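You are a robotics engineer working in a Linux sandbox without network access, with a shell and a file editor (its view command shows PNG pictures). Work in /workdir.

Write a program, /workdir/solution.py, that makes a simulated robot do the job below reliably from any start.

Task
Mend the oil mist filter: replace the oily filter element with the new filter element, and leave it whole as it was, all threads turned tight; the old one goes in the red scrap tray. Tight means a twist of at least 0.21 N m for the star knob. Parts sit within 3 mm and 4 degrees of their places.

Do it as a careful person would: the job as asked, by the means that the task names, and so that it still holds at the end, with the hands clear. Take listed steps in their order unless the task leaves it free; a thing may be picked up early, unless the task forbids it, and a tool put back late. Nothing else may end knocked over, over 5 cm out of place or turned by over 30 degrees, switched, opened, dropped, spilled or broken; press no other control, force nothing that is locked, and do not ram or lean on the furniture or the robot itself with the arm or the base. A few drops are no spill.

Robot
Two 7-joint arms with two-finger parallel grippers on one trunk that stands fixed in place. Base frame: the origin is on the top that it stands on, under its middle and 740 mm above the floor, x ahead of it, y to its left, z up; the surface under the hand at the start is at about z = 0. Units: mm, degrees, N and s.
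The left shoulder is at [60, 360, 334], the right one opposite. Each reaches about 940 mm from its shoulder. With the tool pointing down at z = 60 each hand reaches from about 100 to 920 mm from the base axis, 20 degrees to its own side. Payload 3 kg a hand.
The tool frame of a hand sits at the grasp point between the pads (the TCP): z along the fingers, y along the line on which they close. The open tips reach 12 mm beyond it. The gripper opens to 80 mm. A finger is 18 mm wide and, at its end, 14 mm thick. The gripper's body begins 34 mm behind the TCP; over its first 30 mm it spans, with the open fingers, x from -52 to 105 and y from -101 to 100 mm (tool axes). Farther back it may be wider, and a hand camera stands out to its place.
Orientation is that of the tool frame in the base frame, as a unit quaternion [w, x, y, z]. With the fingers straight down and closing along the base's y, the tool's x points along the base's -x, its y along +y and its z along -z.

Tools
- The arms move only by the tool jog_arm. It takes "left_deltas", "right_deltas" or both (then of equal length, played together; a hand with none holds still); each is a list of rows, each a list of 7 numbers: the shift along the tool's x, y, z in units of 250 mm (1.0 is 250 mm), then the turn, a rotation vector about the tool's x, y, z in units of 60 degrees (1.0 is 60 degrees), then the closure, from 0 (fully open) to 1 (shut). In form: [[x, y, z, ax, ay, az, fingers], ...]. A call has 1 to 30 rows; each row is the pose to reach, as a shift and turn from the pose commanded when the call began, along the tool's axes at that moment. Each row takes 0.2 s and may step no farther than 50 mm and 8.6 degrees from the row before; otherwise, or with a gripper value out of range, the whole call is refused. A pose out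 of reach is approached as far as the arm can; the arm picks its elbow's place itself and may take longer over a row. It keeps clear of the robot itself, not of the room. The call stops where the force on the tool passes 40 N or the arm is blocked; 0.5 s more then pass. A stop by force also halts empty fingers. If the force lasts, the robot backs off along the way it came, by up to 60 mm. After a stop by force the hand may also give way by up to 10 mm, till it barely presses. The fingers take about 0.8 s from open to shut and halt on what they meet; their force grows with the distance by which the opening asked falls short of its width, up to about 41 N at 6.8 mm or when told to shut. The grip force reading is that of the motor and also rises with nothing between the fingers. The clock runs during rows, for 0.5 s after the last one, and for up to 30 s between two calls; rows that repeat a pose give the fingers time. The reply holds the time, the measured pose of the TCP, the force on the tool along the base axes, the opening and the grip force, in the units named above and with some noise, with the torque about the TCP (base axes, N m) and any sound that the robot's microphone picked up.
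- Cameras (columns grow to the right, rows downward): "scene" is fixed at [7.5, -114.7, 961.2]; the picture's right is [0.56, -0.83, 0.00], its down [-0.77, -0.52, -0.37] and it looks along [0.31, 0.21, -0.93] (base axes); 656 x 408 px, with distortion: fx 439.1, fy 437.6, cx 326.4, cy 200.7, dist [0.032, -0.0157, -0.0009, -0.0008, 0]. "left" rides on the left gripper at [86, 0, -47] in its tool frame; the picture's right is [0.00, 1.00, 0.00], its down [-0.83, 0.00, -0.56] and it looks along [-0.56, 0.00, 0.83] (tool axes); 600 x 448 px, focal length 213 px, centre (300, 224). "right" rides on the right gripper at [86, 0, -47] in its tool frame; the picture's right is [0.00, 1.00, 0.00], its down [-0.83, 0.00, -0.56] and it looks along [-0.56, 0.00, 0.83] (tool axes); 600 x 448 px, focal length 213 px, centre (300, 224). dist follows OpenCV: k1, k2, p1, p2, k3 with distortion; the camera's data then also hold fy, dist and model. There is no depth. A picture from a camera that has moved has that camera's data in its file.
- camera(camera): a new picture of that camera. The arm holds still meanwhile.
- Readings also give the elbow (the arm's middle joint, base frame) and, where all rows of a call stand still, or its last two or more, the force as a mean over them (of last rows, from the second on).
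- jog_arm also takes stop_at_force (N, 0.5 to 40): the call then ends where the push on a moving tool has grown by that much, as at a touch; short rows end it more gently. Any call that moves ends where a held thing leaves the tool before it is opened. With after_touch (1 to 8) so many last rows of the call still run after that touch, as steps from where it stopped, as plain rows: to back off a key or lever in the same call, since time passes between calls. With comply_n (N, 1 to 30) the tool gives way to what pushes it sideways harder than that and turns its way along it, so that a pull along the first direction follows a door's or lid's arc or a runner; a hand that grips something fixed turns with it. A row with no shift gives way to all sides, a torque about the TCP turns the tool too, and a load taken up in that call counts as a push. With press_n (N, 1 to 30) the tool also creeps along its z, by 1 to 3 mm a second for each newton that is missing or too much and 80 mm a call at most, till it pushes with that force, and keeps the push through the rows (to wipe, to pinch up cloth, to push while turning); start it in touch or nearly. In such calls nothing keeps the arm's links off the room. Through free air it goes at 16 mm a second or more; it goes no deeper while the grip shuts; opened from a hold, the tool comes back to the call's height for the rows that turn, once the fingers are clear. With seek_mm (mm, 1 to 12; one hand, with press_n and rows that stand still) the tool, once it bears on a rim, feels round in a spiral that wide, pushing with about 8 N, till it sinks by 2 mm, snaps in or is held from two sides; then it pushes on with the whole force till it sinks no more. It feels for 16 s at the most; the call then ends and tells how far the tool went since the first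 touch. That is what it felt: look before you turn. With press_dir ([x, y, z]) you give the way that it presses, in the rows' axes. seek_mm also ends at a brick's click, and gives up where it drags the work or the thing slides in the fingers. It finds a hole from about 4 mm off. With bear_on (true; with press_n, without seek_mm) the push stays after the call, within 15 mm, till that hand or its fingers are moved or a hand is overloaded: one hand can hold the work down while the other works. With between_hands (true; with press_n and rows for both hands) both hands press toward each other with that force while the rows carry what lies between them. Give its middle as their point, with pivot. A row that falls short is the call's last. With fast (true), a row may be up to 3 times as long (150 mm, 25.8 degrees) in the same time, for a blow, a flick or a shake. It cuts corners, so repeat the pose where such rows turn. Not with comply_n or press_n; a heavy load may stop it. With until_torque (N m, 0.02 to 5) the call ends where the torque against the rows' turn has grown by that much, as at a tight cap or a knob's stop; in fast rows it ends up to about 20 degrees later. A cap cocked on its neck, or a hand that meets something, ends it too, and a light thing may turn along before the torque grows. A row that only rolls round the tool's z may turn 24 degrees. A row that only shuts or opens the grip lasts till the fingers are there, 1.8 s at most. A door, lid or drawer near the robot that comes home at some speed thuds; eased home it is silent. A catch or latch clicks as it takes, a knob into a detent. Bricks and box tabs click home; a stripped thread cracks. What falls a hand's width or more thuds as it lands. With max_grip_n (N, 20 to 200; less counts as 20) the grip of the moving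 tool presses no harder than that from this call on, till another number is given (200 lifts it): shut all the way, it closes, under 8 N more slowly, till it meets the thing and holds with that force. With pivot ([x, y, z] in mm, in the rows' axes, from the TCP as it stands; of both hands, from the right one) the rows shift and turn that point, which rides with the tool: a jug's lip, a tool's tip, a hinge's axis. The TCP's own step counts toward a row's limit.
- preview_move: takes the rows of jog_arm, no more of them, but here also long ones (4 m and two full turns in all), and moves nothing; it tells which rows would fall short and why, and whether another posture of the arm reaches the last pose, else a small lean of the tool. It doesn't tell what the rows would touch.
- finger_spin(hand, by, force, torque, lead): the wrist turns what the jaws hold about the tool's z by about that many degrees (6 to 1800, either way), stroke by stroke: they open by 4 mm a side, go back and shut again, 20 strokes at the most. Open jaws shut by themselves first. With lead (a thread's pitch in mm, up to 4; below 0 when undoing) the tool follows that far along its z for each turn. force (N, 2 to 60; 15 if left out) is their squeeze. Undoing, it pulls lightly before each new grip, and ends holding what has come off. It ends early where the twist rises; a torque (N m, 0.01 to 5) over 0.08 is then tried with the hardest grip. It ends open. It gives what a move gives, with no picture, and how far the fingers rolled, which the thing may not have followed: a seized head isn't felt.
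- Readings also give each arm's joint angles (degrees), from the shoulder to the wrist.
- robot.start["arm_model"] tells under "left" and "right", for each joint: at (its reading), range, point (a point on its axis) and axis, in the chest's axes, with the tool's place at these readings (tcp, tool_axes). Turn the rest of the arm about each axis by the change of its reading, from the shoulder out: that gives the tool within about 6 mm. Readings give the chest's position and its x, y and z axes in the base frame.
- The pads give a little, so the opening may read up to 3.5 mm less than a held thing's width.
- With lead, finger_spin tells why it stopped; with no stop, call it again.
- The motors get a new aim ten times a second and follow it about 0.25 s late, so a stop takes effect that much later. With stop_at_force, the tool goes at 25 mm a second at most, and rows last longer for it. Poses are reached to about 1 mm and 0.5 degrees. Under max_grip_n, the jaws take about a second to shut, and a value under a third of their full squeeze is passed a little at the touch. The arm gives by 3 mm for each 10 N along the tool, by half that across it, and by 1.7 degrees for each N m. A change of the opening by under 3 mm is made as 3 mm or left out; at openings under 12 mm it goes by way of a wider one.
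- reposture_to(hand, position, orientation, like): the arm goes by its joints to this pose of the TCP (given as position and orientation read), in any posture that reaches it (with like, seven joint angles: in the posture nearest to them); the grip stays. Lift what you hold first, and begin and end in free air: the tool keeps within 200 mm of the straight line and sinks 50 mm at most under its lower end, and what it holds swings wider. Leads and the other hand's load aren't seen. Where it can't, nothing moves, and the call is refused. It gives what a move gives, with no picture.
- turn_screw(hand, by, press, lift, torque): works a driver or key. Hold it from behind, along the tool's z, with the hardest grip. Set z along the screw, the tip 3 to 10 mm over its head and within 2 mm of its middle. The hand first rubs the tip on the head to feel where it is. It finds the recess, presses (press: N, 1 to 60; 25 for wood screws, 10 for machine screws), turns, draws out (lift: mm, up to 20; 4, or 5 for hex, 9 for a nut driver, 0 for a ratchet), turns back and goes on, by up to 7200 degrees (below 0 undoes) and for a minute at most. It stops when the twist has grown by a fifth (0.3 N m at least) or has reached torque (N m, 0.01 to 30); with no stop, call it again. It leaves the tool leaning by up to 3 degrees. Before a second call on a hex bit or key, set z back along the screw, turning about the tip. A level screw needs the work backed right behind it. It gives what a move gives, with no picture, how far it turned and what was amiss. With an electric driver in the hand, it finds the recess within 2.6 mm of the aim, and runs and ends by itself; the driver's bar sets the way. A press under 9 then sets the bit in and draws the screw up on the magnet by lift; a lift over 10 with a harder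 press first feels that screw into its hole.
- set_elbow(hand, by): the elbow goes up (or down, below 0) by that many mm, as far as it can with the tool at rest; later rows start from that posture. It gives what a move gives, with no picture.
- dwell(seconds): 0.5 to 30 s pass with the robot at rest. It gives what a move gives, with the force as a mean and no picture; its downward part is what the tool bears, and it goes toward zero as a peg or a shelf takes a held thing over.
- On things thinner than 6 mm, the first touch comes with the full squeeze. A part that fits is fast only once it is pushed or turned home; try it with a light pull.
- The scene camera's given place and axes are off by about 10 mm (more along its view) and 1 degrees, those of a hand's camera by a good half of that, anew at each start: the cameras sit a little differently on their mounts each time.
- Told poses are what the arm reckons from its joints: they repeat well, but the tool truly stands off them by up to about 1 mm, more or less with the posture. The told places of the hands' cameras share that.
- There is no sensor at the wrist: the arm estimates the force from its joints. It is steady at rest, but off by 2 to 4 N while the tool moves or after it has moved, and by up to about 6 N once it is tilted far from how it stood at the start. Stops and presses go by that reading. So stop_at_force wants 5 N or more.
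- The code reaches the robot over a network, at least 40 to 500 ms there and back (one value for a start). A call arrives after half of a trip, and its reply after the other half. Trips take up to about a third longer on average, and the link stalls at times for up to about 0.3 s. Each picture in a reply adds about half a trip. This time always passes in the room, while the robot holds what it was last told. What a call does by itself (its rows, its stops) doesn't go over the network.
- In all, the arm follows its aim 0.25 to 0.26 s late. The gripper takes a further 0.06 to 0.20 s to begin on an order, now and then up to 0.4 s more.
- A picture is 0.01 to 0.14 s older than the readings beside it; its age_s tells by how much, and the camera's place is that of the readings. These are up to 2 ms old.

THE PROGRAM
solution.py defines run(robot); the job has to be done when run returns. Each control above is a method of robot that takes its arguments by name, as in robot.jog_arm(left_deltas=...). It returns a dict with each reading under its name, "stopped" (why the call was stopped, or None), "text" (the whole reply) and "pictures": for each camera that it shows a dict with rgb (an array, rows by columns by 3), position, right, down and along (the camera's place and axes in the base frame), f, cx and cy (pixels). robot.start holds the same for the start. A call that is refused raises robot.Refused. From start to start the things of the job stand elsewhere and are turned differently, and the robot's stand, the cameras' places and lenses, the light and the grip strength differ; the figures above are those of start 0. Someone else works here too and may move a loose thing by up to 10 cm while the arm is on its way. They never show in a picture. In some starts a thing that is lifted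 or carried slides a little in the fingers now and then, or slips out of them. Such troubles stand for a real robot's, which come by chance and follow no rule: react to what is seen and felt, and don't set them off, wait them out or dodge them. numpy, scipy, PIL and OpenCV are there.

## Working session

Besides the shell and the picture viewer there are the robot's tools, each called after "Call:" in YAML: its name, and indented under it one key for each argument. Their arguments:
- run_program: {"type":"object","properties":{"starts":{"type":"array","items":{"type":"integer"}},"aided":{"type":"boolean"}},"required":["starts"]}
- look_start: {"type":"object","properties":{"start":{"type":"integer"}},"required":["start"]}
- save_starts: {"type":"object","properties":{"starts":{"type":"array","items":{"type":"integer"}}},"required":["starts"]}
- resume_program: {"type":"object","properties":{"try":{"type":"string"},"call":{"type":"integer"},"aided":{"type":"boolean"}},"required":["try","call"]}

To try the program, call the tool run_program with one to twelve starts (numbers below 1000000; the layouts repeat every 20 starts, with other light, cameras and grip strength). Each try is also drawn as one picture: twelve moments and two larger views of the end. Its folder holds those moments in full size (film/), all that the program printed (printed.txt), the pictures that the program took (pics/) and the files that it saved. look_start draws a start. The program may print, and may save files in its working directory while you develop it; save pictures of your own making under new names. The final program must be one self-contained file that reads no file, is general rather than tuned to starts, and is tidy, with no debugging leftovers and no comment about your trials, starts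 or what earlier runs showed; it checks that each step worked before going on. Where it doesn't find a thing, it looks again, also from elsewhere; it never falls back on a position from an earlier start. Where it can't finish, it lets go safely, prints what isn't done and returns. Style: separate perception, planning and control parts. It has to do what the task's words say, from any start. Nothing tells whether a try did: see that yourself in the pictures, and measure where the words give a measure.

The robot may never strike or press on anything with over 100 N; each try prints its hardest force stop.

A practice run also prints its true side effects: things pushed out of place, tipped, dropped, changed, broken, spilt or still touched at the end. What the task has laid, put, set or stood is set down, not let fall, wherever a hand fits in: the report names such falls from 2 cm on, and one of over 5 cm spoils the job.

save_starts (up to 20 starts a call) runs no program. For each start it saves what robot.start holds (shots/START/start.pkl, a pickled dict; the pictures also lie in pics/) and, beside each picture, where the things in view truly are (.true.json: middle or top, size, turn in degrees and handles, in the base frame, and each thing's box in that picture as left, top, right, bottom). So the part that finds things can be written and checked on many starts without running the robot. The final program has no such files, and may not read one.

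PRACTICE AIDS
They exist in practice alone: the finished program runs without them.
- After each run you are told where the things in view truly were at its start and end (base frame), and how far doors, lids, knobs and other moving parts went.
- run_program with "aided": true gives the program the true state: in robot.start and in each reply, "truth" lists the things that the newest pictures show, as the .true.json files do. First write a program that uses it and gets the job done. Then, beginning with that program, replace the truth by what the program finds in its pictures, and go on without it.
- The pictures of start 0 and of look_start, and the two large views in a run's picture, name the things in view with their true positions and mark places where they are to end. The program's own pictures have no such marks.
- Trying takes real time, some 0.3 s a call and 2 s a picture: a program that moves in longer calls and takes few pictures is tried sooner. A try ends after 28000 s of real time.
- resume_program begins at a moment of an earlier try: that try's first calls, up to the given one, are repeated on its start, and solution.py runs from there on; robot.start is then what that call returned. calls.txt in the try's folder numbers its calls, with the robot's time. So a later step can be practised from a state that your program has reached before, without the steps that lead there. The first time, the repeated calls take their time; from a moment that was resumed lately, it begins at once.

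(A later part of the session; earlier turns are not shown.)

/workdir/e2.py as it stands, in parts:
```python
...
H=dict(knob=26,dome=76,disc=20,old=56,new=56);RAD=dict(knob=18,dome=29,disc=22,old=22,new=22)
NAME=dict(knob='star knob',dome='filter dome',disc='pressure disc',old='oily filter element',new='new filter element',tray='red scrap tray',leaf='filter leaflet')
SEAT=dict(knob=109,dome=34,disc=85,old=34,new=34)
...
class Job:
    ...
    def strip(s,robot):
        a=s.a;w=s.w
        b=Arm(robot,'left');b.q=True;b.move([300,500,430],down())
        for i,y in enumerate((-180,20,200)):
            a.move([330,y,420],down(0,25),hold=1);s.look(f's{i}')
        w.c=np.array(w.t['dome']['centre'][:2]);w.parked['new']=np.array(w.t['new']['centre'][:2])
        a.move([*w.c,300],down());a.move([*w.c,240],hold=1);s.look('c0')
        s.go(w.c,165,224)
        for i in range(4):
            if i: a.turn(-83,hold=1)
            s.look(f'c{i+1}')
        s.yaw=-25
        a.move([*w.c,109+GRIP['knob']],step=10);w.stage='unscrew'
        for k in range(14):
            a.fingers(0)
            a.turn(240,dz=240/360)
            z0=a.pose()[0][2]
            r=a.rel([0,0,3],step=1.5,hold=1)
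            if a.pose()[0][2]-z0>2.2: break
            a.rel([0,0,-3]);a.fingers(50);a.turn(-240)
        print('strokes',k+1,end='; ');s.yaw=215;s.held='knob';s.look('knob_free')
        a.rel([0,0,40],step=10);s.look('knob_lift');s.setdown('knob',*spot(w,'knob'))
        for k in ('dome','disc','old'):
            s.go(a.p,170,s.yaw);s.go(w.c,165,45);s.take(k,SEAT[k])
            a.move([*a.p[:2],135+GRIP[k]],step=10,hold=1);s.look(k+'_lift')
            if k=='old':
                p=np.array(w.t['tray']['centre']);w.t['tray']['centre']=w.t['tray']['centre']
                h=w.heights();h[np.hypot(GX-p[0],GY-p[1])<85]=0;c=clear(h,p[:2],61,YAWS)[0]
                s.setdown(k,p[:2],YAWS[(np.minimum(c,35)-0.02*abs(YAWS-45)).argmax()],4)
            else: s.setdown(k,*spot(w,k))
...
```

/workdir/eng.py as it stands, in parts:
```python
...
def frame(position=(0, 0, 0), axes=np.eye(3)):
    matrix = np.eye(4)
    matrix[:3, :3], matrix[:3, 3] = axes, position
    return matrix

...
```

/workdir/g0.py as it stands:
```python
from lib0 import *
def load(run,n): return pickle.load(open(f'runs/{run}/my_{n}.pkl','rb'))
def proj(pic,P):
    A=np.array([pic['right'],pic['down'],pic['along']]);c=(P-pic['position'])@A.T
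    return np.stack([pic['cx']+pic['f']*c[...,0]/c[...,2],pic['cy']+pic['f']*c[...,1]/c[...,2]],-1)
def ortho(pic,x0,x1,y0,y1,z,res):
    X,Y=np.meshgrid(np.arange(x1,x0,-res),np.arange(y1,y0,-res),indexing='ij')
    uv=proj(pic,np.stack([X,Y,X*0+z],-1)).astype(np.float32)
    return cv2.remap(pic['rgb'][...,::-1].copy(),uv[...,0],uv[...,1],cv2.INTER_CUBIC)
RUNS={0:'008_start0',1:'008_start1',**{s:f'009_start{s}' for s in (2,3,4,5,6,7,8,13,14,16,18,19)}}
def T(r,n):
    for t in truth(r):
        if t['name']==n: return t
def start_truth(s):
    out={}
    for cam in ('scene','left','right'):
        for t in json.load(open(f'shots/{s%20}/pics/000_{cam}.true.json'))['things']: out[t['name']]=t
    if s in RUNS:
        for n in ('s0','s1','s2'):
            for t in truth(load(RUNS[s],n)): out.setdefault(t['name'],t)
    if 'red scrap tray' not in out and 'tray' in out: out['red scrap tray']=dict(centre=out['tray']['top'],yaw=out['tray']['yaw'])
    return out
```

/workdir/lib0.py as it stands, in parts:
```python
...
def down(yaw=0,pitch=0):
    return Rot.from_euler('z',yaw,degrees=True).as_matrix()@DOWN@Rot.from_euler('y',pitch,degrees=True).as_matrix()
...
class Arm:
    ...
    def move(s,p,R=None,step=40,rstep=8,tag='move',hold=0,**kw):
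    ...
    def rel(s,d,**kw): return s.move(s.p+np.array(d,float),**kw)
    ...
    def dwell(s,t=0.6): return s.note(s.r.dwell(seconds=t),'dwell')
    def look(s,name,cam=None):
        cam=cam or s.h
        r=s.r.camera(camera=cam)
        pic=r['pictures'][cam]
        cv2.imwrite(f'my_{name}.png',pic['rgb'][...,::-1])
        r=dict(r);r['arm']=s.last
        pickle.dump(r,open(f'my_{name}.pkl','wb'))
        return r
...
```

```bash
cd /workdir
mkdir -p src && cat > src/hand.py <<'E'
class Slipped(Exception):
    """The held part has left the fingers."""


class Failure(Exception):
    """A step could not be done."""


class Hand:
    """One arm, moved to absolute stances (x, y, z, yaw, pitch)."""

    def __init__(self, robot, name):
        self.robot, self.name, self.reading = robot, name, robot.start
        self.side = SIDES[name]
        self.closure = 1 - min(self.opening, 80) / 80
        self.aim, self.rests = self.pose, 1
        yaw = np.degrees(np.arctan2(-self.aim[0, 1], self.aim[1, 1]))
        self.stance = np.array([*self.aim[:3, 3], yaw, 0.0])
        self.holding = None

    @property
    def pose(self):
        w, x, y, z = self.reading[self.name + "_orientation"]
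        return frame(self.position, Rotation.from_quat([x, y, z, w]).as_matrix())

    @property
    def position(self):
        return np.array(self.reading[self.name + "_position"], float)

    @property
    def opening(self):
        return self.reading[self.name + "_width"]

    def _jog(self, rows, goal, **options):
        """Plays rows that end at the stance goal; tells whether they ran to their end."""
        rows = [[float(value) for value in (*row[:3] / 250, *row[3:] / 60, self.closure)] for row in rows]
        self.reading = self.robot.jog_arm(**{self.name + "_deltas": rows}, **options)
        whole = not self.reading["stopped"] and "out of reach" not in self.reading["text"]
        if whole and "press_n" not in options:
            self.stance, self.aim = goal, tool_pose(goal)
        else:
            self.stance, self.aim, self.rests = stance_of(self.pose, self.stance[3], goal[3]), self.pose, 1
        if self.holding and self.opening < 0.6 * self.holding.width:
            self.holding = None
            raise Slipped
        return whole

    def follow(self, stances, **options):
        """Moves through the stances, one a row; tells whether the last was reached."""
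        stances = np.array(stances, float)
        while len(stances):
            turned = np.abs(stances[:, 3:] - self.stance[3:]).sum(1)
            count = min(30, np.argmax(np.append(turned, 999) > 170))
            poses = np.linalg.inv(self.aim) @ tool_pose(stances[:count])
            turns = Rotation.from_matrix(poses[:, :3, :3]).as_rotvec(degrees=True)
            if not self._jog(np.c_[poses[:, :3, 3], turns], stances[count - 1], **options):
                return False
            stances = stances[count:]
        return True

    def glide(self, goal, step=25, **options):
        """Moves straight to a stance and rests there."""
        path = line(self.stance, goal, step)
        return self.follow([*path, path[-1]], **options)

    def shift(self, x=0, y=0, z=0, **options):
        return self.glide(self.stance + (x, y, z, 0, 0), **options)

    def roll(self, by, rise=0, step=20, **options):
        """Turns the upright tool about the vertical, to the left if by is above 0."""
        share = np.linspace(0, 1, int(np.ceil(abs(by) / step)) + 1)[1:, None]
        return self._jog(share * (0, 0, -rise, 0, 0, -by), self.stance + (0, 0, rise, by, 0), **options)

    def fingers(self, opening):
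        self.closure = float(np.clip(1 - opening / 80, 0, 1))
        self._jog(np.zeros((2, 6)), self.stance)
E
python - <<'E'
import re
print(open('/workdir/runs/013_start7/calls.txt').read()[:600])
E
cat > e3.py <<'E'
def run(robot):
    a=Arm(robot,'right'); b=Arm(robot,'left');a.q=b.q=True
    a.note=lambda r,tag='':(setattr(a,'last',r),r)[-1]
    b.move([346,525,430],down());a.last=b.last
    a.move([330,260,250],down(90))
    for k in range(3):
        a.move([330,260,100]);a.move([330,260,-5],step=4,stop_at_force=6);a.rel([0.5*k,0,60]);t=a.last['time_s']
        q=Rot.from_matrix(down(90)).as_quat()
        r=robot.reposture_to(hand='right',position=[330,260,100],orientation=[float(q[3]),*map(float,q[:3])],like=a.last['right_joint angles'])
        print(r['time_s']-t,r['right_position'],r['right_orientation'],r['right_joint angles'],[l for l in r['text'].split('\n') if not l.startswith(('left','right_','chest','time_s'))]);a.last=r;a.p=np.array([330,260,100.]);a.R=down(90)
    a.fingers(40)
    for pitch in (0,20,30,40,50,60,75,-20,-30,-40,-50,-60,-70,-80):
        a.move([330,260,130],down(-20 if pitch>0 else -20,pitch),hold=1)
        a.move([330,260,-5],step=5,stop_at_force=9);print(pitch,a.pose()[0],a.last['right_moment'],a.last['right_joint angles'],'reach' in a.last['text'])
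        if pitch in(50,-60): b.look(f'p{pitch}');a.look(f's{pitch}','scene')
        a.rel([0,0,60])
E
cat lib0.py e3.py > solution.py; python -c "
from g0 import *
for s in (1,5,8,14): print(s,{k:v['centre'] for k,v in start_truth(s).items() if 'centre' in v and ('new' in k or 'leaf' in k)})"
```

```text
1 3.0 s jog_arm
2 5.3 s jog_arm
3 5.5 s camera
4 7.5 s jog_arm
5 7.7 s camera
6 9.7 s jog_arm
7 9.9 s camera
8 11.9 s jog_arm
9 13.2 s jog_arm
10 13.4 s camera
11 16.6 s jog_arm
12 17.5 s jog_arm
13 19.0 s jog_arm
14 19.2 s camera
15 21.3 s jog_arm
16 21.5 s camera
17 23.5 s jog_arm
18 23.8 s camera
19 25.8 s jog_arm
20 25.9 s camera
21 27.6 s jog_arm
22 29.3 s jog_arm
23 32.4 s jog_arm
24 33.7 s jog_arm
25 34.6 s jog_arm
26 35.9 s jog_arm
27 39.0 s jog_arm
28 40.3 s jog_arm
29 43.4 s jog_arm
30 44.7 s jog_arm
31 45.6 s jog_arm
32 46.9 s jog_arm
33 50.1 s jog_arm
34 51.6 s jog_arm
35 54.7 s jo
1 {'new filter element': [197.0, 122.0, 28.0], 'filter leaflet': [514.0, 33.0, 133.0]}
5 {'new filter element': [171.0, -122.0, 28.0], 'filter leaflet': [615.0, -125.0, 133.0]}
8 {'new filter element': [352.0, 80.0, 28.0], 'filter leaflet': [543.0, -97.0, 133.0]}
14 {'new filter element': [130.0, 67.0, 28.0], 'filter leaflet': [453.0, -45.0, 133.0]}
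```

Call:
run_program:
  starts: [5]
  aided: true

```text
start 5: the program ran to its end; ended at 146 s after 61 calls; force stops 0; side effects: none; picture: runs/018_start5/film.png
truly, at the start (base frame, mm): new filter element middle [171.0, -122.0, 28.0], turned -160.0 degrees; pressure disc middle [310.0, -100.0, 95.0], turned -90.0 degrees; filter dome middle [310.0, -100.0, 72.0], turned -90.0 degrees; star knob middle [310.0, -100.0, 122.0], turned -90.0 degrees; oily filter element middle [310.0, -100.0, 62.0], turned -90.0 degrees; tray top [252.0, -298.0, 4.0], turned -80.0 degrees; filter leaflet middle [615.0, -125.0, 133.0], turned -93.0 degrees; yellow sensor middle [420.0, -632.0, 46.0], turned -90.0 degrees; adapter flange middle [335.0, -575.0, 15.0], turned -90.0 degrees; vent stopper middle [420.0, -692.0, 24.0], turned -90.0 degrees; sensor stand middle [420.0, -660.0, 11.0], turned -90.0 degrees; centring ring middle [245.0, -580.0, 5.0], turned -90.0 degrees
truly, at the end (base frame, mm): new filter element middle [171.0, -122.0, 28.0], turned -160.0 degrees; pressure disc middle [310.0, -100.0, 95.0], turned -90.0 degrees; filter dome middle [310.0, -100.0, 72.0], turned -90.0 degrees; star knob middle [310.0, -100.0, 122.0], turned -90.0 degrees; oily filter element middle [310.0, -100.0, 62.0], turned -90.0 degrees; tray top [252.0, -298.0, 4.0], turned -80.0 degrees
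1.0999999999999979 [330.1, 259.6, 99.6] [0.0, -0.707, 0.707, 0.001] [39.5, 44.3, 31.2, 96.1, -29.1, 47.8, -6.6] []
1.0999999999999979 [330.0, 260.0, 99.4] [0.0, -0.707, 0.707, 0.001] [40.0, 44.2, 30.7, 96.0, -28.6, 47.7, -6.9] []
1.1000000000000014 [329.9, 260.5, 100.3] [0.0, -0.707, 0.707, 0.001] [40.4, 44.0, 30.1, 96.1, -28.0, 47.6, -7.2] []
0 [330.4 260.4  12.3] [-0.03, 0.1, 0.14] [58.9, 49.7, 8.3, 94.0, -10.5, 37.0, 92.5] False
20 [329.8 260.   14.5] [0.16, 0.1, 0.03] [46.4, 52.7, 19.3, 91.6, 6.4, 41.5, 74.1] False
30 [329.5 260.3  15.1] [-0.16, 0.01, 0.04] [41.2, 55.6, 23.6, 88.9, 13.6, 46.1, 66.4] False
40 [330.6 259.7  15.2] [-0.23, -0.23, 0.02] [36.9, 59.6, 26.9, 84.8, 19.4, 52.7, 59.9] False
50 [330.1 259.6  14.7] [-0.22, -0.35, 0.03] [33.8, 63.9, 29.4, 80.6, 24.2, 59.1, 55.7] False
60 [330.2 260.2  22.1] [-0.19, -0.14, -0.04] [31.2, 68.2, 31.7, 75.9, 28.2, 66.7, 53.1] False
75 [329.5 259.3  38.2] [-0.17, -0.2, -0.17] [28.1, 75.4, 35.1, 68.3, 33.2, 78.5, 51.5] False
-20 [329.7 260.4  14.2] [0.15, 0.17, -0.01] [73.3, 49.8, -4.3, 93.0, -25.5, 40.3, 110.3] False
-30 [329.5 261.3  14.9] [0.23, 0.33, 0.05] [91.7, 54.3, -23.3, 91.9, -17.3, 41.3, 110.6] False
-40 [330.3 258.8  23.2] [0.18, 0.46, -0.09] [100.5, 58.0, -31.9, 91.0, -17.5, 44.7, 113.7] False
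-50 [328.6 260.2  71.1] [0.15, 0.35, 0.23] [103.8, 55.2, -33.9, 90.8, -25.7, 52.4, 118.4] True
-60 [322.2 262.3  86.9] [0.09, 0.33, -0.15] [104.7, 53.4, -34.2, 91.3, -25.7, 53.7, 117.9] True
-70 [330.2 259.8 128.3] [-0.01, 0.38, -0.19] [110.1, 51.7, -41.7, 93.5, -20.1, 53.6, 112.0] True
-80 [360.  248.3 208.8] [-0.07, 0.49, -0.13] [114.1, 48.1, -48.1, 94.5, -28.8, 59.0, 112.5] True
```

```bash
cd /workdir
cat > e4.py <<'E'
import numpy as np, cv2, pickle
from scipy.spatial.transform import Rotation
from scipy import ndimage
from collections import namedtuple
np.set_printoptions(precision=1,suppress=True,linewidth=200)
SIDES={'right':1,'left':-1}
def frame(position=(0, 0, 0), axes=np.eye(3)):
    matrix = np.eye(4)
    matrix[:3, :3], matrix[:3, 3] = axes, position
    return matrix
def tool_pose(stance):
    stance=np.asarray(stance,float)
    pose=np.zeros(stance.shape[:-1]+(4,4));pose[...,3,3]=1;pose[...,:3,3]=stance[...,:3]
    pose[...,:3,:3]=Rotation.from_euler('ZY',stance[...,3:]+(0,180),degrees=True).as_matrix()
    return pose
def stance_of(pose,a,b):
    yaw=np.degrees(np.arctan2(-pose[0,1],pose[1,1]));mid=(a+b)/2
    yaw=mid+(yaw-mid+180)%360-180
    ahead=np.array([np.cos(np.radians(yaw)),np.sin(np.radians(yaw)),0])
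    return np.array([*pose[:3,3],yaw,np.degrees(np.arctan2(-pose[:3,2]@ahead,-pose[2,2]))])
def line(a,b,step):
    d=np.asarray(b,float)-a
    n=max(1,int(np.ceil(max(np.linalg.norm(d[:3])/step,np.linalg.norm(d[3:])/7.5))))
    return np.linspace(a,b,n+1)[1:]
#HAND
P=namedtuple('P','name h r seat grip width')
PART=dict(knob=P('star knob',26,18,109,19,31.5),dome=P('filter dome',76,29,34,66,57.5),disc=P('pressure disc',20,22,85,21,17),old=P('oily filter element',56,22,34,56,43),new=P('new filter element',56,22,34,56,43))
NAME={**{k:p.name for k,p in PART.items()},'tray':'red scrap tray','leaf':'filter leaflet'}
GX,GY=np.meshgrid(np.arange(-60,700,5.),np.arange(-550,550,5.),indexing='ij')
def local(c,yaw):
    s,k=np.sin(np.radians(yaw)),np.cos(np.radians(yaw));dx,dy=GX-c[0],GY-c[1]
    return dx*k+dy*s,-dx*s+dy*k
def clear(h,xy,z,yaws):
    out=np.full(yaws.shape,1e3)
    for xs,ys,dz in (((-20,20),(-60,60),-14),((-35,52),(-101,101),34),((-105,-35),(-30,30),45)):
        d=ndimage.distance_transform_edt(h<max(z+dz-8,1))*5
        Pp=np.array([(x,y) for x in np.linspace(*xs,5) for y in np.linspace(*ys,9)])
        s,k=np.sin(np.radians(yaws))[...,None],np.cos(np.radians(yaws))[...,None]
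        X=xy[:,0,None,None]+k*Pp[:,0]-s*Pp[:,1];Y=xy[:,1,None,None]+s*Pp[:,0]+k*Pp[:,1]
        out=np.minimum(out,ndimage.map_coordinates(d,[(X+60)/5,(Y+550)/5],order=0,mode='nearest').min(-1))
    return out
TW=np.arange(-75,166,15.)
def base(h): return np.array([60,-360*h.side])
def az(h,xy): d=np.asarray(xy)[...,:2]-base(h);return np.degrees(np.arctan2(d[...,1],d[...,0]))
def rad(h,xy): return np.linalg.norm(np.asarray(xy)[...,:2]-base(h),axis=-1)
class Job:
    def __init__(s,robot):
        s.robot=robot;s.hands=[Hand(robot,n) for n in SIDES];s.t={};s.parked={};s.h=None;s.ref=None;s.k=None;s.n=0
    def look(s,n):
        h=s.h;r=dict(s.robot.camera(camera=h.name));r['arm']=h.reading;r['hand']=h.name;s.n+=1
        pickle.dump(r,open(f'my_{s.n:03d}_{n}.pkl','wb'))
        for t in r['truth']:
            for k,nm in NAME.items():
                if t['name']==nm and 'centre' in t:
                    if k in s.t and (k=='tray' or k in s.parked) and np.linalg.norm(np.subtract(t['centre'][:2],s.parked.get(k,s.t[k]['centre'][:2])))>5: print('MOVED',k,s.t[k]['centre'],t['centre'],n,end='; ')
                    s.t[k]=t
                    if k in s.parked: s.parked[k]=np.array(t['centre'][:2])
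        if h.holding:
            t=s.t[s.k];o=h.pose[:3,:3].T@(np.array(t['centre'])-h.position)
            if s.ref is not None and (np.linalg.norm(o-s.ref[0])>1.7 or abs(t['tilt']-s.ref[1])>1): print('SLID',n,o-s.ref[0],'tilt',t['tilt'],'w',h.opening,end='; ')
            s.ref=o,t['tilt']
    def heights(s,skip=None):
        h=np.zeros(GX.shape)
        def put(m,z): np.maximum(h,m*z,out=h)
        put(np.hypot(GX,GY)<70,600);put(np.hypot(GX-60,abs(GY)-360)<110,600)
        put((abs(GX-s.c[0])<50)&(abs(GY-s.c[1])<70),40);put(np.hypot(GX-s.c[0],GY-s.c[1])<34,135)
        put(GY<s.c[1]-400,100)
        t=s.t['tray'];u,v=local(t['centre'],t['yaw']);put((abs(u)<65)&(abs(v)<55),28 if skip=='tray' else 65)
        t=s.t['leaf'];u,v=local(t['centre'],t['yaw']+90)
        put((abs(v)<215)&(u>-100),np.clip(20+2*(u+100),0,270))
        for k,p in s.parked.items():
            if k!=skip: put(np.hypot(GX-p[0],GY-p[1])<PART[k].r,PART[k].h)
        return h
    def choose(s,xy,z,hm,bonus=0):
        h=s.h;yaws=az(h,xy)[:,None]+h.side*TW
        c=clear(hm,xy,z,yaws);sc=np.minimum(c,35)+np.reshape(bonus,(-1,1))-0.02*abs(TW)
        for q in np.argsort(-sc.ravel())[:25]:
            i,j=np.unravel_index(q,sc.shape)
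            st=np.array([[*s.c,200,yaws[i,j],0],[*xy[i],200,yaws[i,j],0],[*xy[i],z,yaws[i,j],0]])
            if abs(yaws[i,j]-h.stance[3])>175: st=np.vstack([(h.stance+st[0])/2,st])
            po=np.linalg.inv(h.aim)@tool_pose(st)
            rows=[[*(p[:3,3]/250),0,0,-(y-h.stance[3])/60,0] for p,y in zip(po,st[:,3])]
            if 'short' not in s.robot.preview_move(**{h.name+'_deltas':[[float(x) for x in r] for r in rows]})['text']: break
        else: print('NOYAW',end='; ')
        if c[i,j]<12: print('TIGHT',xy[i],c[i,j].round(),end='; ')
        return xy[i],yaws[i,j]
    def spot(s,k):
        hm=s.heights();xy=np.array([(x,y) for x in np.arange(110,520,15.) for y in np.arange(-330,330,15.)])
        d=ndimage.distance_transform_edt(hm<1)*5
        free=ndimage.map_coordinates(d,[(xy[:,0]+60)/5,(xy[:,1]+550)/5],order=1)-PART[k].r
        ok=(free>25)&(rad(s.h,xy)>320)&(np.hypot(xy[:,0]-60,abs(xy[:,1])-360)>250);xy,free=xy[ok],free[ok]
        return s.choose(xy,PART[k].grip,hm,0.5*np.minimum(free,55)-0.04*np.linalg.norm(xy-s.c,axis=1))
    def must(s,ok):
        if not ok: raise Failure(s.h.reading['text'].split('\n')[-3:])
    def go(s,xy,z,yaw):
        h=s.h;top=max(z,h.stance[2],165)
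        if h.stance[2]<top: s.must(h.shift(z=top-h.stance[2]))
        if np.linalg.norm(h.stance[:2]-xy[:2])>30 or abs(yaw-h.stance[3])>20:
            if np.linalg.norm(h.stance[:2]-s.c)>5: s.must(h.glide([*s.c,top,h.stance[3],0]))
            if abs(yaw-h.stance[3])>5: s.must(h.roll(yaw-h.stance[3]))
        s.must(h.glide([*xy[:2],top,yaw,0]))
        if z<top: s.must(h.glide([*xy[:2],z,yaw,0]))
        x,y,zz,w=Rotation.from_matrix(h.aim[:3,:3]).as_quat()
        if h.rests:
            h.reading=s.robot.reposture_to(hand=h.name,position=h.stance[:3].tolist(),orientation=[float(v) for v in (w,x,y,zz)],like=h.reading[h.name+'_joint angles']);h.rests=0
    def park(s,h):
        if h.stance[2]<300: s.must(h.shift(z=300-h.stance[2]))
        s.must(h.glide([400,-200*h.side,430,0,0],35));s.must(h.glide([346,-525*h.side,430,0,0],35))
    def use(s,xy):
        h=s.h if rad(s.h,xy)>315 and rad(s.h,s.c)>315 else max(s.hands,key=lambda h:min(rad(h,xy),rad(h,s.c)))
        if h is not s.h:
            s.go(s.c,300,az(s.h,s.c));s.park(s.h);s.h=h;s.must(h.glide([400,-200*h.side,430,0,0],35));s.must(h.glide([*s.c,300,az(h,s.c),0],35));print('->',h.name,end='; ')
            if h.name not in s.cal: s.calib()
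    def calib(s):
        h=s.h;s.cal.append(h.name);s.go(s.c,240,az(h,s.c)-h.side*70);s.look('c0');s.go(s.c,165,az(h,s.c)+h.side*170)
        for i in range(4):
            if i: h.roll(-80*h.side);h.shift()
            s.look(f'c{i+1}')
    def lower(s,z):
        s.h.glide([*s.h.stance[:2],z,*s.h.stance[3:]],4,stop_at_force=7);return s.h.position[2]
    def grab(s,k,z):
        h=s.h;s.must(h.glide([*h.stance[:2],z+PART[k].grip,*h.stance[3:]],10));h.fingers(0);s.k=k;s.ref=None;s.parked.pop(k,0)
        if abs(h.opening-PART[k].width)>3: raise Failure(f'grab {k} {h.opening}')
        h.holding=PART[k];s.look(k+'_grip')
        s.must(h.glide([*h.stance[:2],135+PART[k].grip,*h.stance[3:]],12));s.look(k+'_lift')
    def release(s):
        s.h.holding=None;s.h.fingers(80)
    def setdown(s,k,xy,yaw,floor=0):
        h=s.h;s.go(xy,h.stance[2],yaw);t0=s.t['tray']['centre'];s.look(k+'_over')
        if k=='old' and t0!=s.t['tray']['centre']: return s.scrap()
        g=s.ref[0][2]+PART[k].h/2
        s.must(h.glide([*xy,floor+g+14,yaw,0],20));s.lower(floor+g-8);s.look(k+'_down');s.release();s.go(xy,165,yaw);s.parked[k]=np.array(xy);s.look(k+'_left')
    def scrap(s):
        t=s.t['tray'];c,sn=np.cos(np.radians(t['yaw'])),np.sin(np.radians(t['yaw']))
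        o=np.array([(u,v) for u in (-24,-12,0,12,24) for v in (-14,0,14)])
        s.setdown('old',*s.choose(t['centre'][:2]+o@[[c,sn],[-sn,c]],60,s.heights('tray'),-0.2*np.linalg.norm(o,axis=1)),4)
    def pick(s,k):
        for _ in range(3):
            p=s.parked[k];s.go(s.c,165,s.h.stance[3]);s.use(p);_,yaw=s.choose(p[None],PART[k].grip,s.heights(k));s.go(p,165,yaw);s.look(k+'_hov')
            if np.linalg.norm(s.parked[k]-p)>3: continue
            s.must(s.h.glide([*p,PART[k].grip+45,yaw,0]));s.look(k+'_near')
            if np.linalg.norm(s.parked[k]-p)<3: return s.grab(k,0)
    def fit(s,k):
        h=s.h;s.go(s.c,max(165,h.stance[2]),az(h,s.c));s.look(k+'_rod')
        o=h.pose[:3,:3]@s.ref[0];g=s.ref[0][2]+PART[k].h/2
        if np.linalg.norm(o[:2])<1.3:o*=0
        for i,d in enumerate([(0,0)]+[(1.5*np.cos(a),1.5*np.sin(a)) for a in np.arange(6)*np.pi/3]):
            h.glide([*(s.c-o[:2]+d),min(125+g,h.stance[2]+8),h.stance[3],0],10);z=s.lower(PART[k].seat+g-4)-g-PART[k].seat
            if z<(7.9 if k=='knob' else 2.5): break
        else: raise Failure(f'fit {k} {z}')
        if i: print(k,'tries',i+1,end='; ')
        s.look(k+'_in')
        if k!='knob': s.release();s.go(s.c,165,h.stance[3]);s.look(k+'_on')
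    def guarded(s,k,step):
        for _ in range(4):
            try: return step()
            except Slipped:
                h=s.h;print('SLIP',k,'at',h.position.round(),'after',s.n,h.reading['text'].split('\n')[-1][:60] if 'left the' not in h.reading['text'].split('\n')[-1] else '',end=' ');s.robot.dwell(seconds=3);h.fingers(80)
                for i,tw in enumerate((-60,60,170)): s.go(s.c,260,az(h,s.c)+h.side*tw);s.look(f'{k}_lost{i}')
                t=s.t[k];c=np.array(t['centre']);print('LANDED',c-[*s.c,0],'tilt',t['tilt'],end='; ')
                if t['tilt']>3: raise Failure('fallen')
                if np.linalg.norm(c[:2]-s.c)>5: s.parked[k]=c[:2]
                elif k=='knob': raise Failure('on rod')
    def take(s,k):
        if k in s.parked: return s.pick(k)
        s.go(s.c,165,az(s.h,s.c));s.look(k+'_top');s.grab(k,PART[k].seat)
    def unscrew(s):
        h=s.h;s.go(s.c,165,az(h,s.c)+45*h.side-120);h.glide([*s.c,128,h.stance[3],0],10)
        for k in range(14):
            h.fingers(0);h.roll(240,240/360);z0=h.position[2];h.shift(z=3,step=1.5)
            if h.position[2]-z0>2.2: break
            h.shift(z=-3);h.fingers(50);h.roll(-240)
        s.k='knob';h.holding=PART['knob'];s.look('knob_free');h.glide([*s.c,165,h.stance[3],0],10);s.look('knob_lift')
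    def run(s):
        s.h=s.hands[0];s.cal=[];s.park(s.hands[1])
        for i,y in enumerate((-180,20,200)): s.h.glide([330,y,420,0,25],35);s.look(f's{i}')
        s.c=np.array(s.t['dome']['centre'][:2]);s.parked['new']=np.array(s.t['new']['centre'][:2])
        s.h.glide([*s.c,300,0,0]);s.calib()
        first=[1]
        def off(k):
            if k=='old': s.use(s.t['tray']['centre'])
            if k in s.parked and k!='old': return
            if k=='knob' and first: first.pop();s.unscrew()
            else: s.take(k)
            s.scrap() if k=='old' else s.setdown(k,*s.spot(k))
        for k in ('knob','dome','disc','old'): s.guarded(k,lambda:off(k))
        for k in ('new','disc','dome','knob'): s.guarded(k,lambda:(s.take(k),s.fit(k)))
        print('OK');s.release();s.go(s.c,200,s.h.stance[3])
def run(robot):
    try: Job(robot).run()
    except Failure as e: print('FAIL',e)
E
python - <<'E'
s=open('/workdir/e4.py').read().replace('#HAND',open('/workdir/src/hand.py').read());open('/workdir/solution.py','w').write(s)
import sys;sys.path.insert(0,'/workdir')
from solution import *
from lib0 import down
print(np.allclose(tool_pose([0,0,0,40,25])[:3,:3],down(40,25)),stance_of(tool_pose([0,0,0,200,25]),150,220))
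E
df -h /workdir | tail -1
```

```text
True [  0.   0.   0. 200.  25.]
/dev/vda        252G  2.1G   80G   3% /
```

Call:
run_program:
  starts: [1,5,6,18]
  aided: true

```text
start 1: the program ran to its end; ended at 408 s after 302 calls; force stops 1, the hardest at 40 N; side effects: none; picture: runs/019_start1/film.png
truly, at the start (base frame, mm): new filter element middle [197.0, 122.0, 28.0], turned 12.0 degrees; pressure disc middle [260.0, -100.0, 95.0], turned -90.0 degrees; filter dome middle [260.0, -100.0, 72.0], turned -90.0 degrees; star knob middle [260.0, -100.0, 122.0], turned -90.0 degrees; oily filter element middle [260.0, -100.0, 62.0], turned -90.0 degrees; filter leaflet middle [514.0, 33.0, 133.0], turned -103.0 degrees; red scrap tray middle [254.0, -282.0, 14.0], turned -95.0 degrees; yellow sensor middle [370.0, -632.0, 46.0], turned -90.0 degrees
truly, at the end (base frame, mm): new filter element middle [260.0, -100.0, 62.0], turned -9.0 degrees; pressure disc middle [261.0, -100.0, 95.0], turned -105.0 degrees; filter dome middle [260.0, -99.0, 72.0], turned -89.0 degrees; star knob middle [260.0, -100.0, 128.0], turned 2.0 degrees; oily filter element middle [255.0, -282.0, 32.0], turned -172.0 degrees; red scrap tray middle [254.0, -282.0, 14.0], turned -95.0 degrees; filter leaflet middle [514.0, 33.0, 133.0], turned -103.0 degrees
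-> left; -> right; knob tries 5; OK

start 5: the program ran to its end; ended at 457 s after 292 calls; force stops 1, the hardest at 40 N; side effects: none; picture: runs/019_start5/film.png
truly, at the start (base frame, mm): new filter element middle [171.0, -122.0, 28.0], turned -160.0 degrees; pressure disc middle [310.0, -100.0, 95.0], turned -90.0 degrees; filter dome middle [310.0, -100.0, 72.0], turned -90.0 degrees; star knob middle [310.0, -100.0, 122.0], turned -90.0 degrees; oily filter element middle [310.0, -100.0, 62.0], turned -90.0 degrees; tray top [252.0, -298.0, 4.0], turned -80.0 degrees; filter leaflet middle [615.0, -125.0, 133.0], turned -93.0 degrees; yellow sensor middle [420.0, -632.0, 46.0], turned -90.0 degrees; adapter flange middle [335.0, -575.0, 15.0], turned -90.0 degrees; vent stopper middle [420.0, -692.0, 24.0], turned -90.0 degrees; sensor stand middle [420.0, -660.0, 11.0], turned -90.0 degrees; centring ring middle [245.0, -580.0, 5.0], turned -90.0 degrees
truly, at the end (base frame, mm): new filter element middle [310.0, -100.0, 62.0], turned 156.0 degrees; pressure disc middle [310.0, -99.0, 95.0], turned -102.0 degrees; filter dome middle [310.0, -99.0, 72.0], turned -90.0 degrees; star knob middle [310.0, -100.0, 128.0], turned -13.0 degrees; oily filter element middle [250.0, -296.0, 32.0], turned -177.0 degrees; tray top [252.0, -298.0, 4.0], turned -80.0 degrees; red scrap tray middle [252.0, -298.0, 14.0], turned -80.0 degrees; filter leaflet middle [615.0, -125.0, 133.0], turned -93.0 degrees
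-> left; -> right; OK

start 6: the program ran to its end; ended at 385 s after 260 calls; force stops 0; side effects: none; picture: runs/019_start6/film.png
truly, at the start (base frame, mm): new filter element middle [164.0, 195.0, 28.0], turned -46.0 degrees; pressure disc middle [260.0, 100.0, 95.0], turned -90.0 degrees; filter dome middle [260.0, 100.0, 72.0], turned -90.0 degrees; star knob middle [260.0, 100.0, 122.0], turned -90.0 degrees; oily filter element middle [260.0, 100.0, 62.0], turned -90.0 degrees; tray top [149.0, -49.0, 4.0], turned -62.0 degrees; filter leaflet middle [524.0, 59.0, 133.0], turned -96.0 degrees
truly, at the end (base frame, mm): new filter element middle [260.0, 100.0, 62.0], turned -73.0 degrees; pressure disc middle [260.0, 100.0, 95.0], turned -83.0 degrees; filter dome middle [259.0, 100.0, 72.0], turned -90.0 degrees; star knob middle [260.0, 100.0, 128.0], turned -10.0 degrees; oily filter element middle [149.0, -49.0, 32.0], turned 7.0 degrees; tray top [149.0, -49.0, 4.0], turned -62.0 degrees; red scrap tray middle [149.0, -49.0, 14.0], turned -62.0 degrees; filter leaflet middle [524.0, 59.0, 133.0], turned -96.0 degrees
OK

start 18: the program ran to its end; ended at 468 s after 299 calls; force stops 0; side effects: none; picture: runs/019_start18/film.png
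truly, at the start (base frame, mm): new filter element middle [230.0, 82.0, 28.0], turned 135.0 degrees; pressure disc middle [210.0, -50.0, 95.0], turned -90.0 degrees; filter dome middle [210.0, -50.0, 72.0], turned -90.0 degrees; star knob middle [210.0, -50.0, 122.0], turned -90.0 degrees; oily filter element middle [210.0, -50.0, 62.0], turned -90.0 degrees; tray top [72.0, -161.0, 4.0], turned -89.0 degrees; filter leaflet middle [473.0, 18.0, 133.0], turned -81.0 degrees; yellow sensor middle [320.0, -582.0, 46.0], turned -90.0 degrees
truly, at the end (base frame, mm): new filter element middle [210.0, -50.0, 62.0], turned 124.0 degrees; pressure disc middle [210.0, -50.0, 95.0], turned -105.0 degrees; filter dome middle [210.0, -50.0, 72.0], turned -90.0 degrees; star knob middle [210.0, -50.0, 128.0], turned -11.0 degrees; oily filter element middle [86.0, -161.0, 32.0], turned -122.0 degrees; tray top [72.0, -161.0, 4.0], turned -89.0 degrees; red scrap tray middle [72.0, -161.0, 14.0], turned -89.0 degrees; filter leaflet middle [473.0, 18.0, 133.0], turned -81.0 degrees
-> left; -> right; dome tries 2; OK
```

```bash
cd /workdir && cat > b4.py <<'E'
h=open('/workdir/src/hand.py').read().replace('''        whole = not''','''        if 'limit' in (self.reading['stopped'] or ''): print('STOP',self.name,self.stance,goal,self.position,self.opening,end='; ')
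        whole = not''')
open('/workdir/solution.py','w').write(open('/workdir/e4.py').read().replace('#HAND',h))
E
python b4.py; du -sh runs/019_start1
```

```text
74M	runs/019_start1
```

Call:
run_program:
  starts: [3,4,8,9,10,11,12,13,14,15,16,17]
  aided: true

```text
start 3: the program ran to its end; ended at 399 s after 295 calls; force stops 0; side effects: none; picture: runs/020_start3/film.png
truly, at the start (base frame, mm): new filter element middle [307.0, 195.0, 28.0], turned -139.0 degrees; pressure disc middle [260.0, 0.0, 95.0], turned -90.0 degrees; filter dome middle [260.0, 0.0, 72.0], turned -90.0 degrees; star knob middle [260.0, 0.0, 122.0], turned -90.0 degrees; oily filter element middle [260.0, 0.0, 62.0], turned -90.0 degrees; filter leaflet middle [535.0, 60.0, 133.0], turned -99.0 degrees; red scrap tray middle [296.0, -231.0, 14.0], turned -109.0 degrees; yellow sensor middle [370.0, -532.0, 46.0], turned -90.0 degrees; adapter flange middle [285.0, -475.0, 15.0], turned -90.0 degrees; sensor stand middle [370.0, -560.0, 11.0], turned -90.0 degrees
truly, at the end (base frame, mm): new filter element middle [260.0, 0.0, 62.0], turned -143.0 degrees; pressure disc middle [259.0, 0.0, 95.0], turned -93.0 degrees; filter dome middle [260.0, 0.0, 72.0], turned -89.0 degrees; star knob middle [260.0, 0.0, 128.0], turned -14.0 degrees; oily filter element middle [296.0, -231.0, 32.0], turned -97.0 degrees; filter leaflet middle [535.0, 60.0, 133.0], turned -99.0 degrees; red scrap tray middle [296.0, -231.0, 14.0], turned -109.0 degrees
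-> left; -> right; OK

start 4: the program ran to its end; ended at 539 s after 304 calls; force stops 0; side effects: none; picture: runs/020_start4/film.png
truly, at the start (base frame, mm): new filter element middle [281.0, 253.0, 28.0], turned -144.0 degrees; pressure disc middle [310.0, 0.0, 95.0], turned -90.0 degrees; filter dome middle [310.0, 0.0, 72.0], turned -90.0 degrees; star knob middle [310.0, 0.0, 122.0], turned -90.0 degrees; oily filter element middle [310.0, 0.0, 62.0], turned -90.0 degrees; tray top [289.0, -189.0, 4.0], turned -127.0 degrees; filter leaflet middle [607.0, -47.0, 133.0], turned -92.0 degrees
truly, at the end (base frame, mm): new filter element middle [310.0, 0.0, 62.0], turned 156.0 degrees; pressure disc middle [309.0, 0.0, 95.0], turned -91.0 degrees; filter dome middle [309.0, 1.0, 72.0], turned -67.0 degrees; star knob middle [310.0, 0.0, 128.0], turned -18.0 degrees; oily filter element middle [287.0, -190.0, 32.0], turned -101.0 degrees; tray top [289.0, -189.0, 4.0], turned -127.0 degrees; red scrap tray middle [289.0, -189.0, 14.0], turned -127.0 degrees; filter leaflet middle [607.0, -47.0, 133.0], turned -92.0 degrees
-> left; -> right; MOVED dome [350.0, 151.0, 38.0] [423.0, 128.0, 38.0] dome_near; OK

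start 8: the program ran to its end; ended at 416 s after 293 calls; force stops 0; side effects: none; picture: runs/020_start8/film.png
truly, at the start (base frame, mm): new filter element middle [352.0, 80.0, 28.0], turned -5.0 degrees; pressure disc middle [260.0, -50.0, 95.0], turned -90.0 degrees; filter dome middle [260.0, -50.0, 72.0], turned -90.0 degrees; star knob middle [260.0, -50.0, 122.0], turned -90.0 degrees; oily filter element middle [260.0, -50.0, 62.0], turned -90.0 degrees; tray top [240.0, -254.0, 4.0], turned -106.0 degrees; filter leaflet middle [543.0, -97.0, 133.0], turned -77.0 degrees; red scrap tray middle [240.0, -254.0, 14.0], turned -106.0 degrees; yellow sensor middle [370.0, -582.0, 46.0], turned -90.0 degrees
truly, at the end (base frame, mm): new filter element middle [261.0, -50.0, 62.0], turned -69.0 degrees; pressure disc middle [260.0, -50.0, 95.0], turned -117.0 degrees; filter dome middle [259.0, -49.0, 72.0], turned -90.0 degrees; star knob middle [260.0, -50.0, 128.0], turned -18.0 degrees; oily filter element middle [240.0, -254.0, 32.0], turned -160.0 degrees; tray top [240.0, -254.0, 4.0], turned -106.0 degrees; red scrap tray middle [240.0, -254.0, 14.0], turned -106.0 degrees; filter leaflet middle [543.0, -97.0, 133.0], turned -77.0 degrees
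-> left; -> right; OK

start 9: the program ran to its end; ended at 373 s after 262 calls; force stops 0; side effects: none; picture: runs/020_start9/film.png
truly, at the start (base frame, mm): new filter element middle [178.0, 112.0, 28.0], turned 49.0 degrees; pressure disc middle [310.0, 100.0, 95.0], turned -90.0 degrees; filter dome middle [310.0, 100.0, 72.0], turned -90.0 degrees; star knob middle [310.0, 100.0, 122.0], turned -90.0 degrees; oily filter element middle [310.0, 100.0, 62.0], turned -90.0 degrees; tray top [225.0, -61.0, 4.0], turned -96.0 degrees; filter leaflet middle [581.0, 79.0, 133.0], turned -103.0 degrees; red scrap tray middle [225.0, -61.0, 14.0], turned -96.0 degrees
truly, at the end (base frame, mm): new filter element middle [311.0, 99.0, 62.0], turned 110.0 degrees; pressure disc middle [311.0, 100.0, 95.0], turned -95.0 degrees; filter dome middle [311.0, 100.0, 72.0], turned -90.0 degrees; star knob middle [310.0, 100.0, 128.0], turned -14.0 degrees; oily filter element middle [225.0, -61.0, 32.0], turned -91.0 degrees; tray top [225.0, -61.0, 4.0], turned -96.0 degrees; red scrap tray middle [225.0, -61.0, 14.0], turned -96.0 degrees; filter leaflet middle [581.0, 79.0, 133.0], turned -103.0 degrees
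OK

start 10: the program ran to its end; ended at 361 s after 256 calls; force stops 0; side effects: mf dome is still touched; picture: runs/020_start10/film.png
truly, at the start (base frame, mm): new filter element middle [311.0, 206.0, 28.0], turned 84.0 degrees; filter dome middle [310.0, 50.0, 72.0], turned -90.0 degrees; star knob middle [310.0, 50.0, 122.0], turned -90.0 degrees; oily filter element middle [310.0, 50.0, 62.0], turned -90.0 degrees; tray top [273.0, -182.0, 4.0], turned -71.0 degrees; filter leaflet middle [524.0, 159.0, 133.0], turned -93.0 degrees
truly, at the end (base frame, mm): new filter element middle [310.0, 50.0, 62.0], turned 91.0 degrees; filter dome middle [215.0, 48.0, 29.0], turned 99.0 degrees; star knob middle [155.0, 121.0, 13.0], turned 4.0 degrees; oily filter element middle [273.0, -182.0, 32.0], turned -108.0 degrees; red scrap tray middle [273.0, -182.0, 14.0], turned -71.0 degrees; filter leaflet middle [524.0, 159.0, 133.0], turned -93.0 degrees
MOVED dome [170.0, -15.0, 38.0] [174.0, -5.0, 137.0] dome_left; MOVED dome [174.0, -5.0, 137.0] [215.0, 45.0, 29.0] disc_top; -> left; -> right; TIGHT [215.  45.] 11.0; FAIL grab dome 0.0

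start 11: the program ran to its end; ended at 371 s after 292 calls; force stops 1, the hardest at 40 N; side effects: none; picture: runs/020_start11/film.png
truly, at the start (base frame, mm): pressure disc middle [310.0, 50.0, 95.0], turned -90.0 degrees; filter dome middle [310.0, 50.0, 72.0], turned -90.0 degrees; star knob middle [310.0, 50.0, 122.0], turned -90.0 degrees; oily filter element middle [310.0, 50.0, 62.0], turned -90.0 degrees; tray top [354.0, -164.0, 4.0], turned -116.0 degrees; filter leaflet middle [604.0, 108.0, 133.0], turned -87.0 degrees; yellow sensor middle [420.0, -482.0, 46.0], turned -90.0 degrees
truly, at the end (base frame, mm): new filter element middle [310.0, 50.0, 62.0], turned -49.0 degrees; pressure disc middle [310.0, 51.0, 95.0], turned -107.0 degrees; filter dome middle [310.0, 49.0, 72.0], turned -89.0 degrees; star knob middle [310.0, 50.0, 128.0], turned -16.0 degrees; oily filter element middle [355.0, -166.0, 32.0], turned -110.0 degrees; tray top [354.0, -164.0, 4.0], turned -116.0 degrees; red scrap tray middle [354.0, -164.0, 14.0], turned -116.0 degrees; filter leaflet middle [604.0, 108.0, 133.0], turned -87.0 degrees
SLIP disc at [410. 180. 165.] after 22  LANDED [101. 132.  10.] tilt 0; SLIP new at [177. 129.  97.] after 34  LANDED [-122.   76.   28.] tilt 0; STOP right [310.1  50.9 100.5  58.7  -0.3] [310.1  50.9 100.5  58.7  -0.3] [309.4  50.9 100. ] 79.5; OK

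start 12: the program ran to its end; ended at 408 s after 300 calls; force stops 0; side effects: none; picture: runs/020_start12/film.png
truly, at the start (base frame, mm): new filter element middle [279.0, 225.0, 28.0], turned 133.0 degrees; pressure disc middle [310.0, 0.0, 95.0], turned -90.0 degrees; filter dome middle [310.0, 0.0, 72.0], turned -90.0 degrees; star knob middle [310.0, 0.0, 122.0], turned -90.0 degrees; oily filter element middle [310.0, 0.0, 62.0], turned -90.0 degrees; filter leaflet middle [581.0, -80.0, 133.0], turned -103.0 degrees
truly, at the end (base frame, mm): new filter element middle [311.0, 1.0, 62.0], turned 73.0 degrees; pressure disc middle [310.0, 1.0, 95.0], turned -90.0 degrees; filter dome middle [310.0, 0.0, 72.0], turned -91.0 degrees; star knob middle [310.0, 0.0, 128.0], turned 75.0 degrees; oily filter element middle [266.0, -211.0, 32.0], turned -105.0 degrees; red scrap tray middle [268.0, -210.0, 14.0], turned -78.0 degrees; filter leaflet middle [581.0, -80.0, 133.0], turned -103.0 degrees
-> left; -> right; MOVED knob [200.0, 121.0, 13.0] [224.0, 60.0, 13.0] knob_near; TIGHT [224.  60.] 10.0; OK

start 13: the program ran to its end; ended at 397 s after 245 calls; force stops 0; side effects: none; picture: runs/020_start13/film.png
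truly, at the start (base frame, mm): new filter element middle [152.0, 116.0, 28.0], turned 7.0 degrees; filter dome middle [260.0, 100.0, 72.0], turned -90.0 degrees; star knob middle [260.0, 100.0, 122.0], turned -90.0 degrees; oily filter element middle [260.0, 100.0, 62.0], turned -90.0 degrees; tray top [272.0, -139.0, 4.0], turned -85.0 degrees; filter leaflet middle [483.0, -38.0, 133.0], turned -93.0 degrees
truly, at the end (base frame, mm): new filter element middle [259.0, 100.0, 62.0], turned 69.0 degrees; pressure disc middle [140.0, -30.0, 10.0], turned 25.0 degrees; filter dome middle [410.0, 301.0, 38.0], turned -94.0 degrees; star knob middle [305.0, 270.0, 13.0], turned 8.0 degrees; oily filter element middle [271.0, -140.0, 32.0], turned -75.0 degrees; tray top [272.0, -139.0, 4.0], turned -85.0 degrees; red scrap tray middle [272.0, -139.0, 14.0], turned -85.0 degrees; filter leaflet middle [483.0, -38.0, 133.0], turned -93.0 degrees; centring ring middle [195.0, -380.0, 5.0], turned -90.0 degrees; adapter flange middle [285.0, -375.0, 15.0], turned -90.0 degrees
SLID knob_over [-0.6  1.6  1. ] tilt 0 w 31.3; -> left; -> right; NOYAW; TIGHT [140. -30.] 0.0; FAIL ["right joints allow a turn about the tool's z of: [0.0, -30.0]", 'chest position: [-0.0, 0.1, 334.0]', 'chest axes: [[1.0, 0.0, 0.0], [0.0, 1.0, 0.0], [0.0, 0.0, 1.0]]']

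start 14: the program ran to its end; ended at 400 s after 288 calls; force stops 0; side effects: none; picture: runs/020_start14/film.png
truly, at the start (base frame, mm): new filter element middle [130.0, 67.0, 28.0], turned -55.0 degrees; filter dome middle [260.0, -50.0, 72.0], turned -90.0 degrees; star knob middle [260.0, -50.0, 122.0], turned -90.0 degrees; oily filter element middle [260.0, -50.0, 62.0], turned -90.0 degrees; tray top [196.0, -245.0, 4.0], turned -81.0 degrees; filter leaflet middle [453.0, -45.0, 133.0], turned -93.0 degrees; yellow sensor middle [370.0, -582.0, 46.0], turned -90.0 degrees
truly, at the end (base frame, mm): new filter element middle [260.0, -50.0, 62.0], turned 162.0 degrees; filter dome middle [260.0, -49.0, 72.0], turned -90.0 degrees; star knob middle [260.0, -50.0, 128.0], turned -2.0 degrees; oily filter element middle [206.0, -231.0, 32.0], turned -162.0 degrees; tray top [196.0, -245.0, 4.0], turned -81.0 degrees; filter leaflet middle [453.0, -45.0, 133.0], turned -93.0 degrees; red scrap tray middle [196.0, -245.0, 14.0], turned -81.0 degrees
-> left; -> right; OK

start 15: the program ran to its end; ended at 409 s after 300 calls; force stops 0; side effects: none; picture: runs/020_start15/film.png
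truly, at the start (base frame, mm): new filter element middle [342.0, 266.0, 28.0], turned -14.0 degrees; pressure disc middle [310.0, 100.0, 95.0], turned -90.0 degrees; filter dome middle [310.0, 100.0, 72.0], turned -90.0 degrees; star knob middle [310.0, 100.0, 122.0], turned -90.0 degrees; oily filter element middle [310.0, 100.0, 62.0], turned -90.0 degrees; filter leaflet middle [536.0, -12.0, 133.0], turned -72.0 degrees
truly, at the end (base frame, mm): new filter element middle [310.0, 101.0, 62.0], turned -123.0 degrees; pressure disc middle [310.0, 100.0, 95.0], turned -91.0 degrees; filter dome middle [310.0, 100.0, 72.0], turned -122.0 degrees; star knob middle [310.0, 100.0, 128.0], turned -14.0 degrees; oily filter element middle [202.0, -94.0, 32.0], turned -116.0 degrees; filter leaflet middle [536.0, -12.0, 133.0], turned -72.0 degrees; red scrap tray middle [205.0, -93.0, 14.0], turned -121.0 degrees
-> left; -> right; MOVED dome [365.0, -90.0, 38.0] [331.0, -182.0, 38.0] dome_near; OK

start 16: the program ran to its end; ended at 413 s after 307 calls; force stops 0; side effects: none; picture: runs/020_start16/film.png
truly, at the start (base frame, mm): new filter element middle [452.0, 185.0, 28.0], turned -118.0 degrees; pressure disc middle [310.0, -50.0, 95.0], turned -90.0 degrees; filter dome middle [310.0, -50.0, 72.0], turned -90.0 degrees; star knob middle [310.0, -50.0, 122.0], turned -90.0 degrees; oily filter element middle [310.0, -50.0, 62.0], turned -90.0 degrees; filter leaflet middle [525.0, -117.0, 133.0], turned -77.0 degrees; yellow sensor middle [420.0, -582.0, 46.0], turned -90.0 degrees; adapter flange middle [335.0, -525.0, 15.0], turned -90.0 degrees; sensor stand middle [420.0, -610.0, 11.0], turned -90.0 degrees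; vent stopper middle [420.0, -642.0, 24.0], turned -90.0 degrees
truly, at the end (base frame, mm): new filter element middle [310.0, -50.0, 62.0], turned -102.0 degrees; pressure disc middle [311.0, -50.0, 95.0], turned 146.0 degrees; filter dome middle [310.0, -50.0, 72.0], turned -71.0 degrees; star knob middle [310.0, -50.0, 128.0], turned 3.0 degrees; oily filter element middle [220.0, -186.0, 32.0], turned 165.0 degrees; tray top [220.0, -186.0, 4.0], turned -58.0 degrees; filter leaflet middle [527.0, -115.0, 133.0], turned -77.0 degrees; red scrap tray middle [220.0, -186.0, 14.0], turned -58.0 degrees; yellow sensor middle [420.0, -582.0, 46.0], turned -90.0 degrees; adapter flange middle [335.0, -525.0, 15.0], turned -90.0 degrees; vent stopper middle [420.0, -642.0, 24.0], turned -90.0 degrees; sensor stand middle [420.0, -610.0, 11.0], turned -90.0 degrees; centring ring middle [245.0, -530.0, 5.0], turned -90.0 degrees
SLIP dome at [310. -50. 152.] after 15  LANDED [ 0.  0. 72.] tilt 0; -> left; SLID new_lift [0.5 0.1 8.1] tilt 1 w 42.5; OK

start 17: the program ran to its end; ended at 417 s after 290 calls; force stops 0; side effects: none; picture: runs/020_start17/film.png
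truly, at the start (base frame, mm): new filter element middle [240.0, 143.0, 28.0], turned -111.0 degrees; filter dome middle [310.0, 50.0, 72.0], turned -90.0 degrees; star knob middle [310.0, 50.0, 122.0], turned -90.0 degrees; oily filter element middle [310.0, 50.0, 62.0], turned -90.0 degrees; tray top [230.0, -125.0, 4.0], turned -92.0 degrees; filter leaflet middle [551.0, -83.0, 133.0], turned -93.0 degrees; yellow sensor middle [420.0, -482.0, 46.0], turned -90.0 degrees
truly, at the end (base frame, mm): new filter element middle [310.0, 50.0, 62.0], turned 132.0 degrees; filter dome middle [311.0, 49.0, 72.0], turned -90.0 degrees; star knob middle [310.0, 50.0, 128.0], turned -1.0 degrees; oily filter element middle [228.0, -126.0, 32.0], turned -110.0 degrees; red scrap tray middle [230.0, -125.0, 14.0], turned -92.0 degrees; filter leaflet middle [551.0, -83.0, 133.0], turned -93.0 degrees
-> left; -> right; TIGHT [240. 143.] 10.0; OK
```

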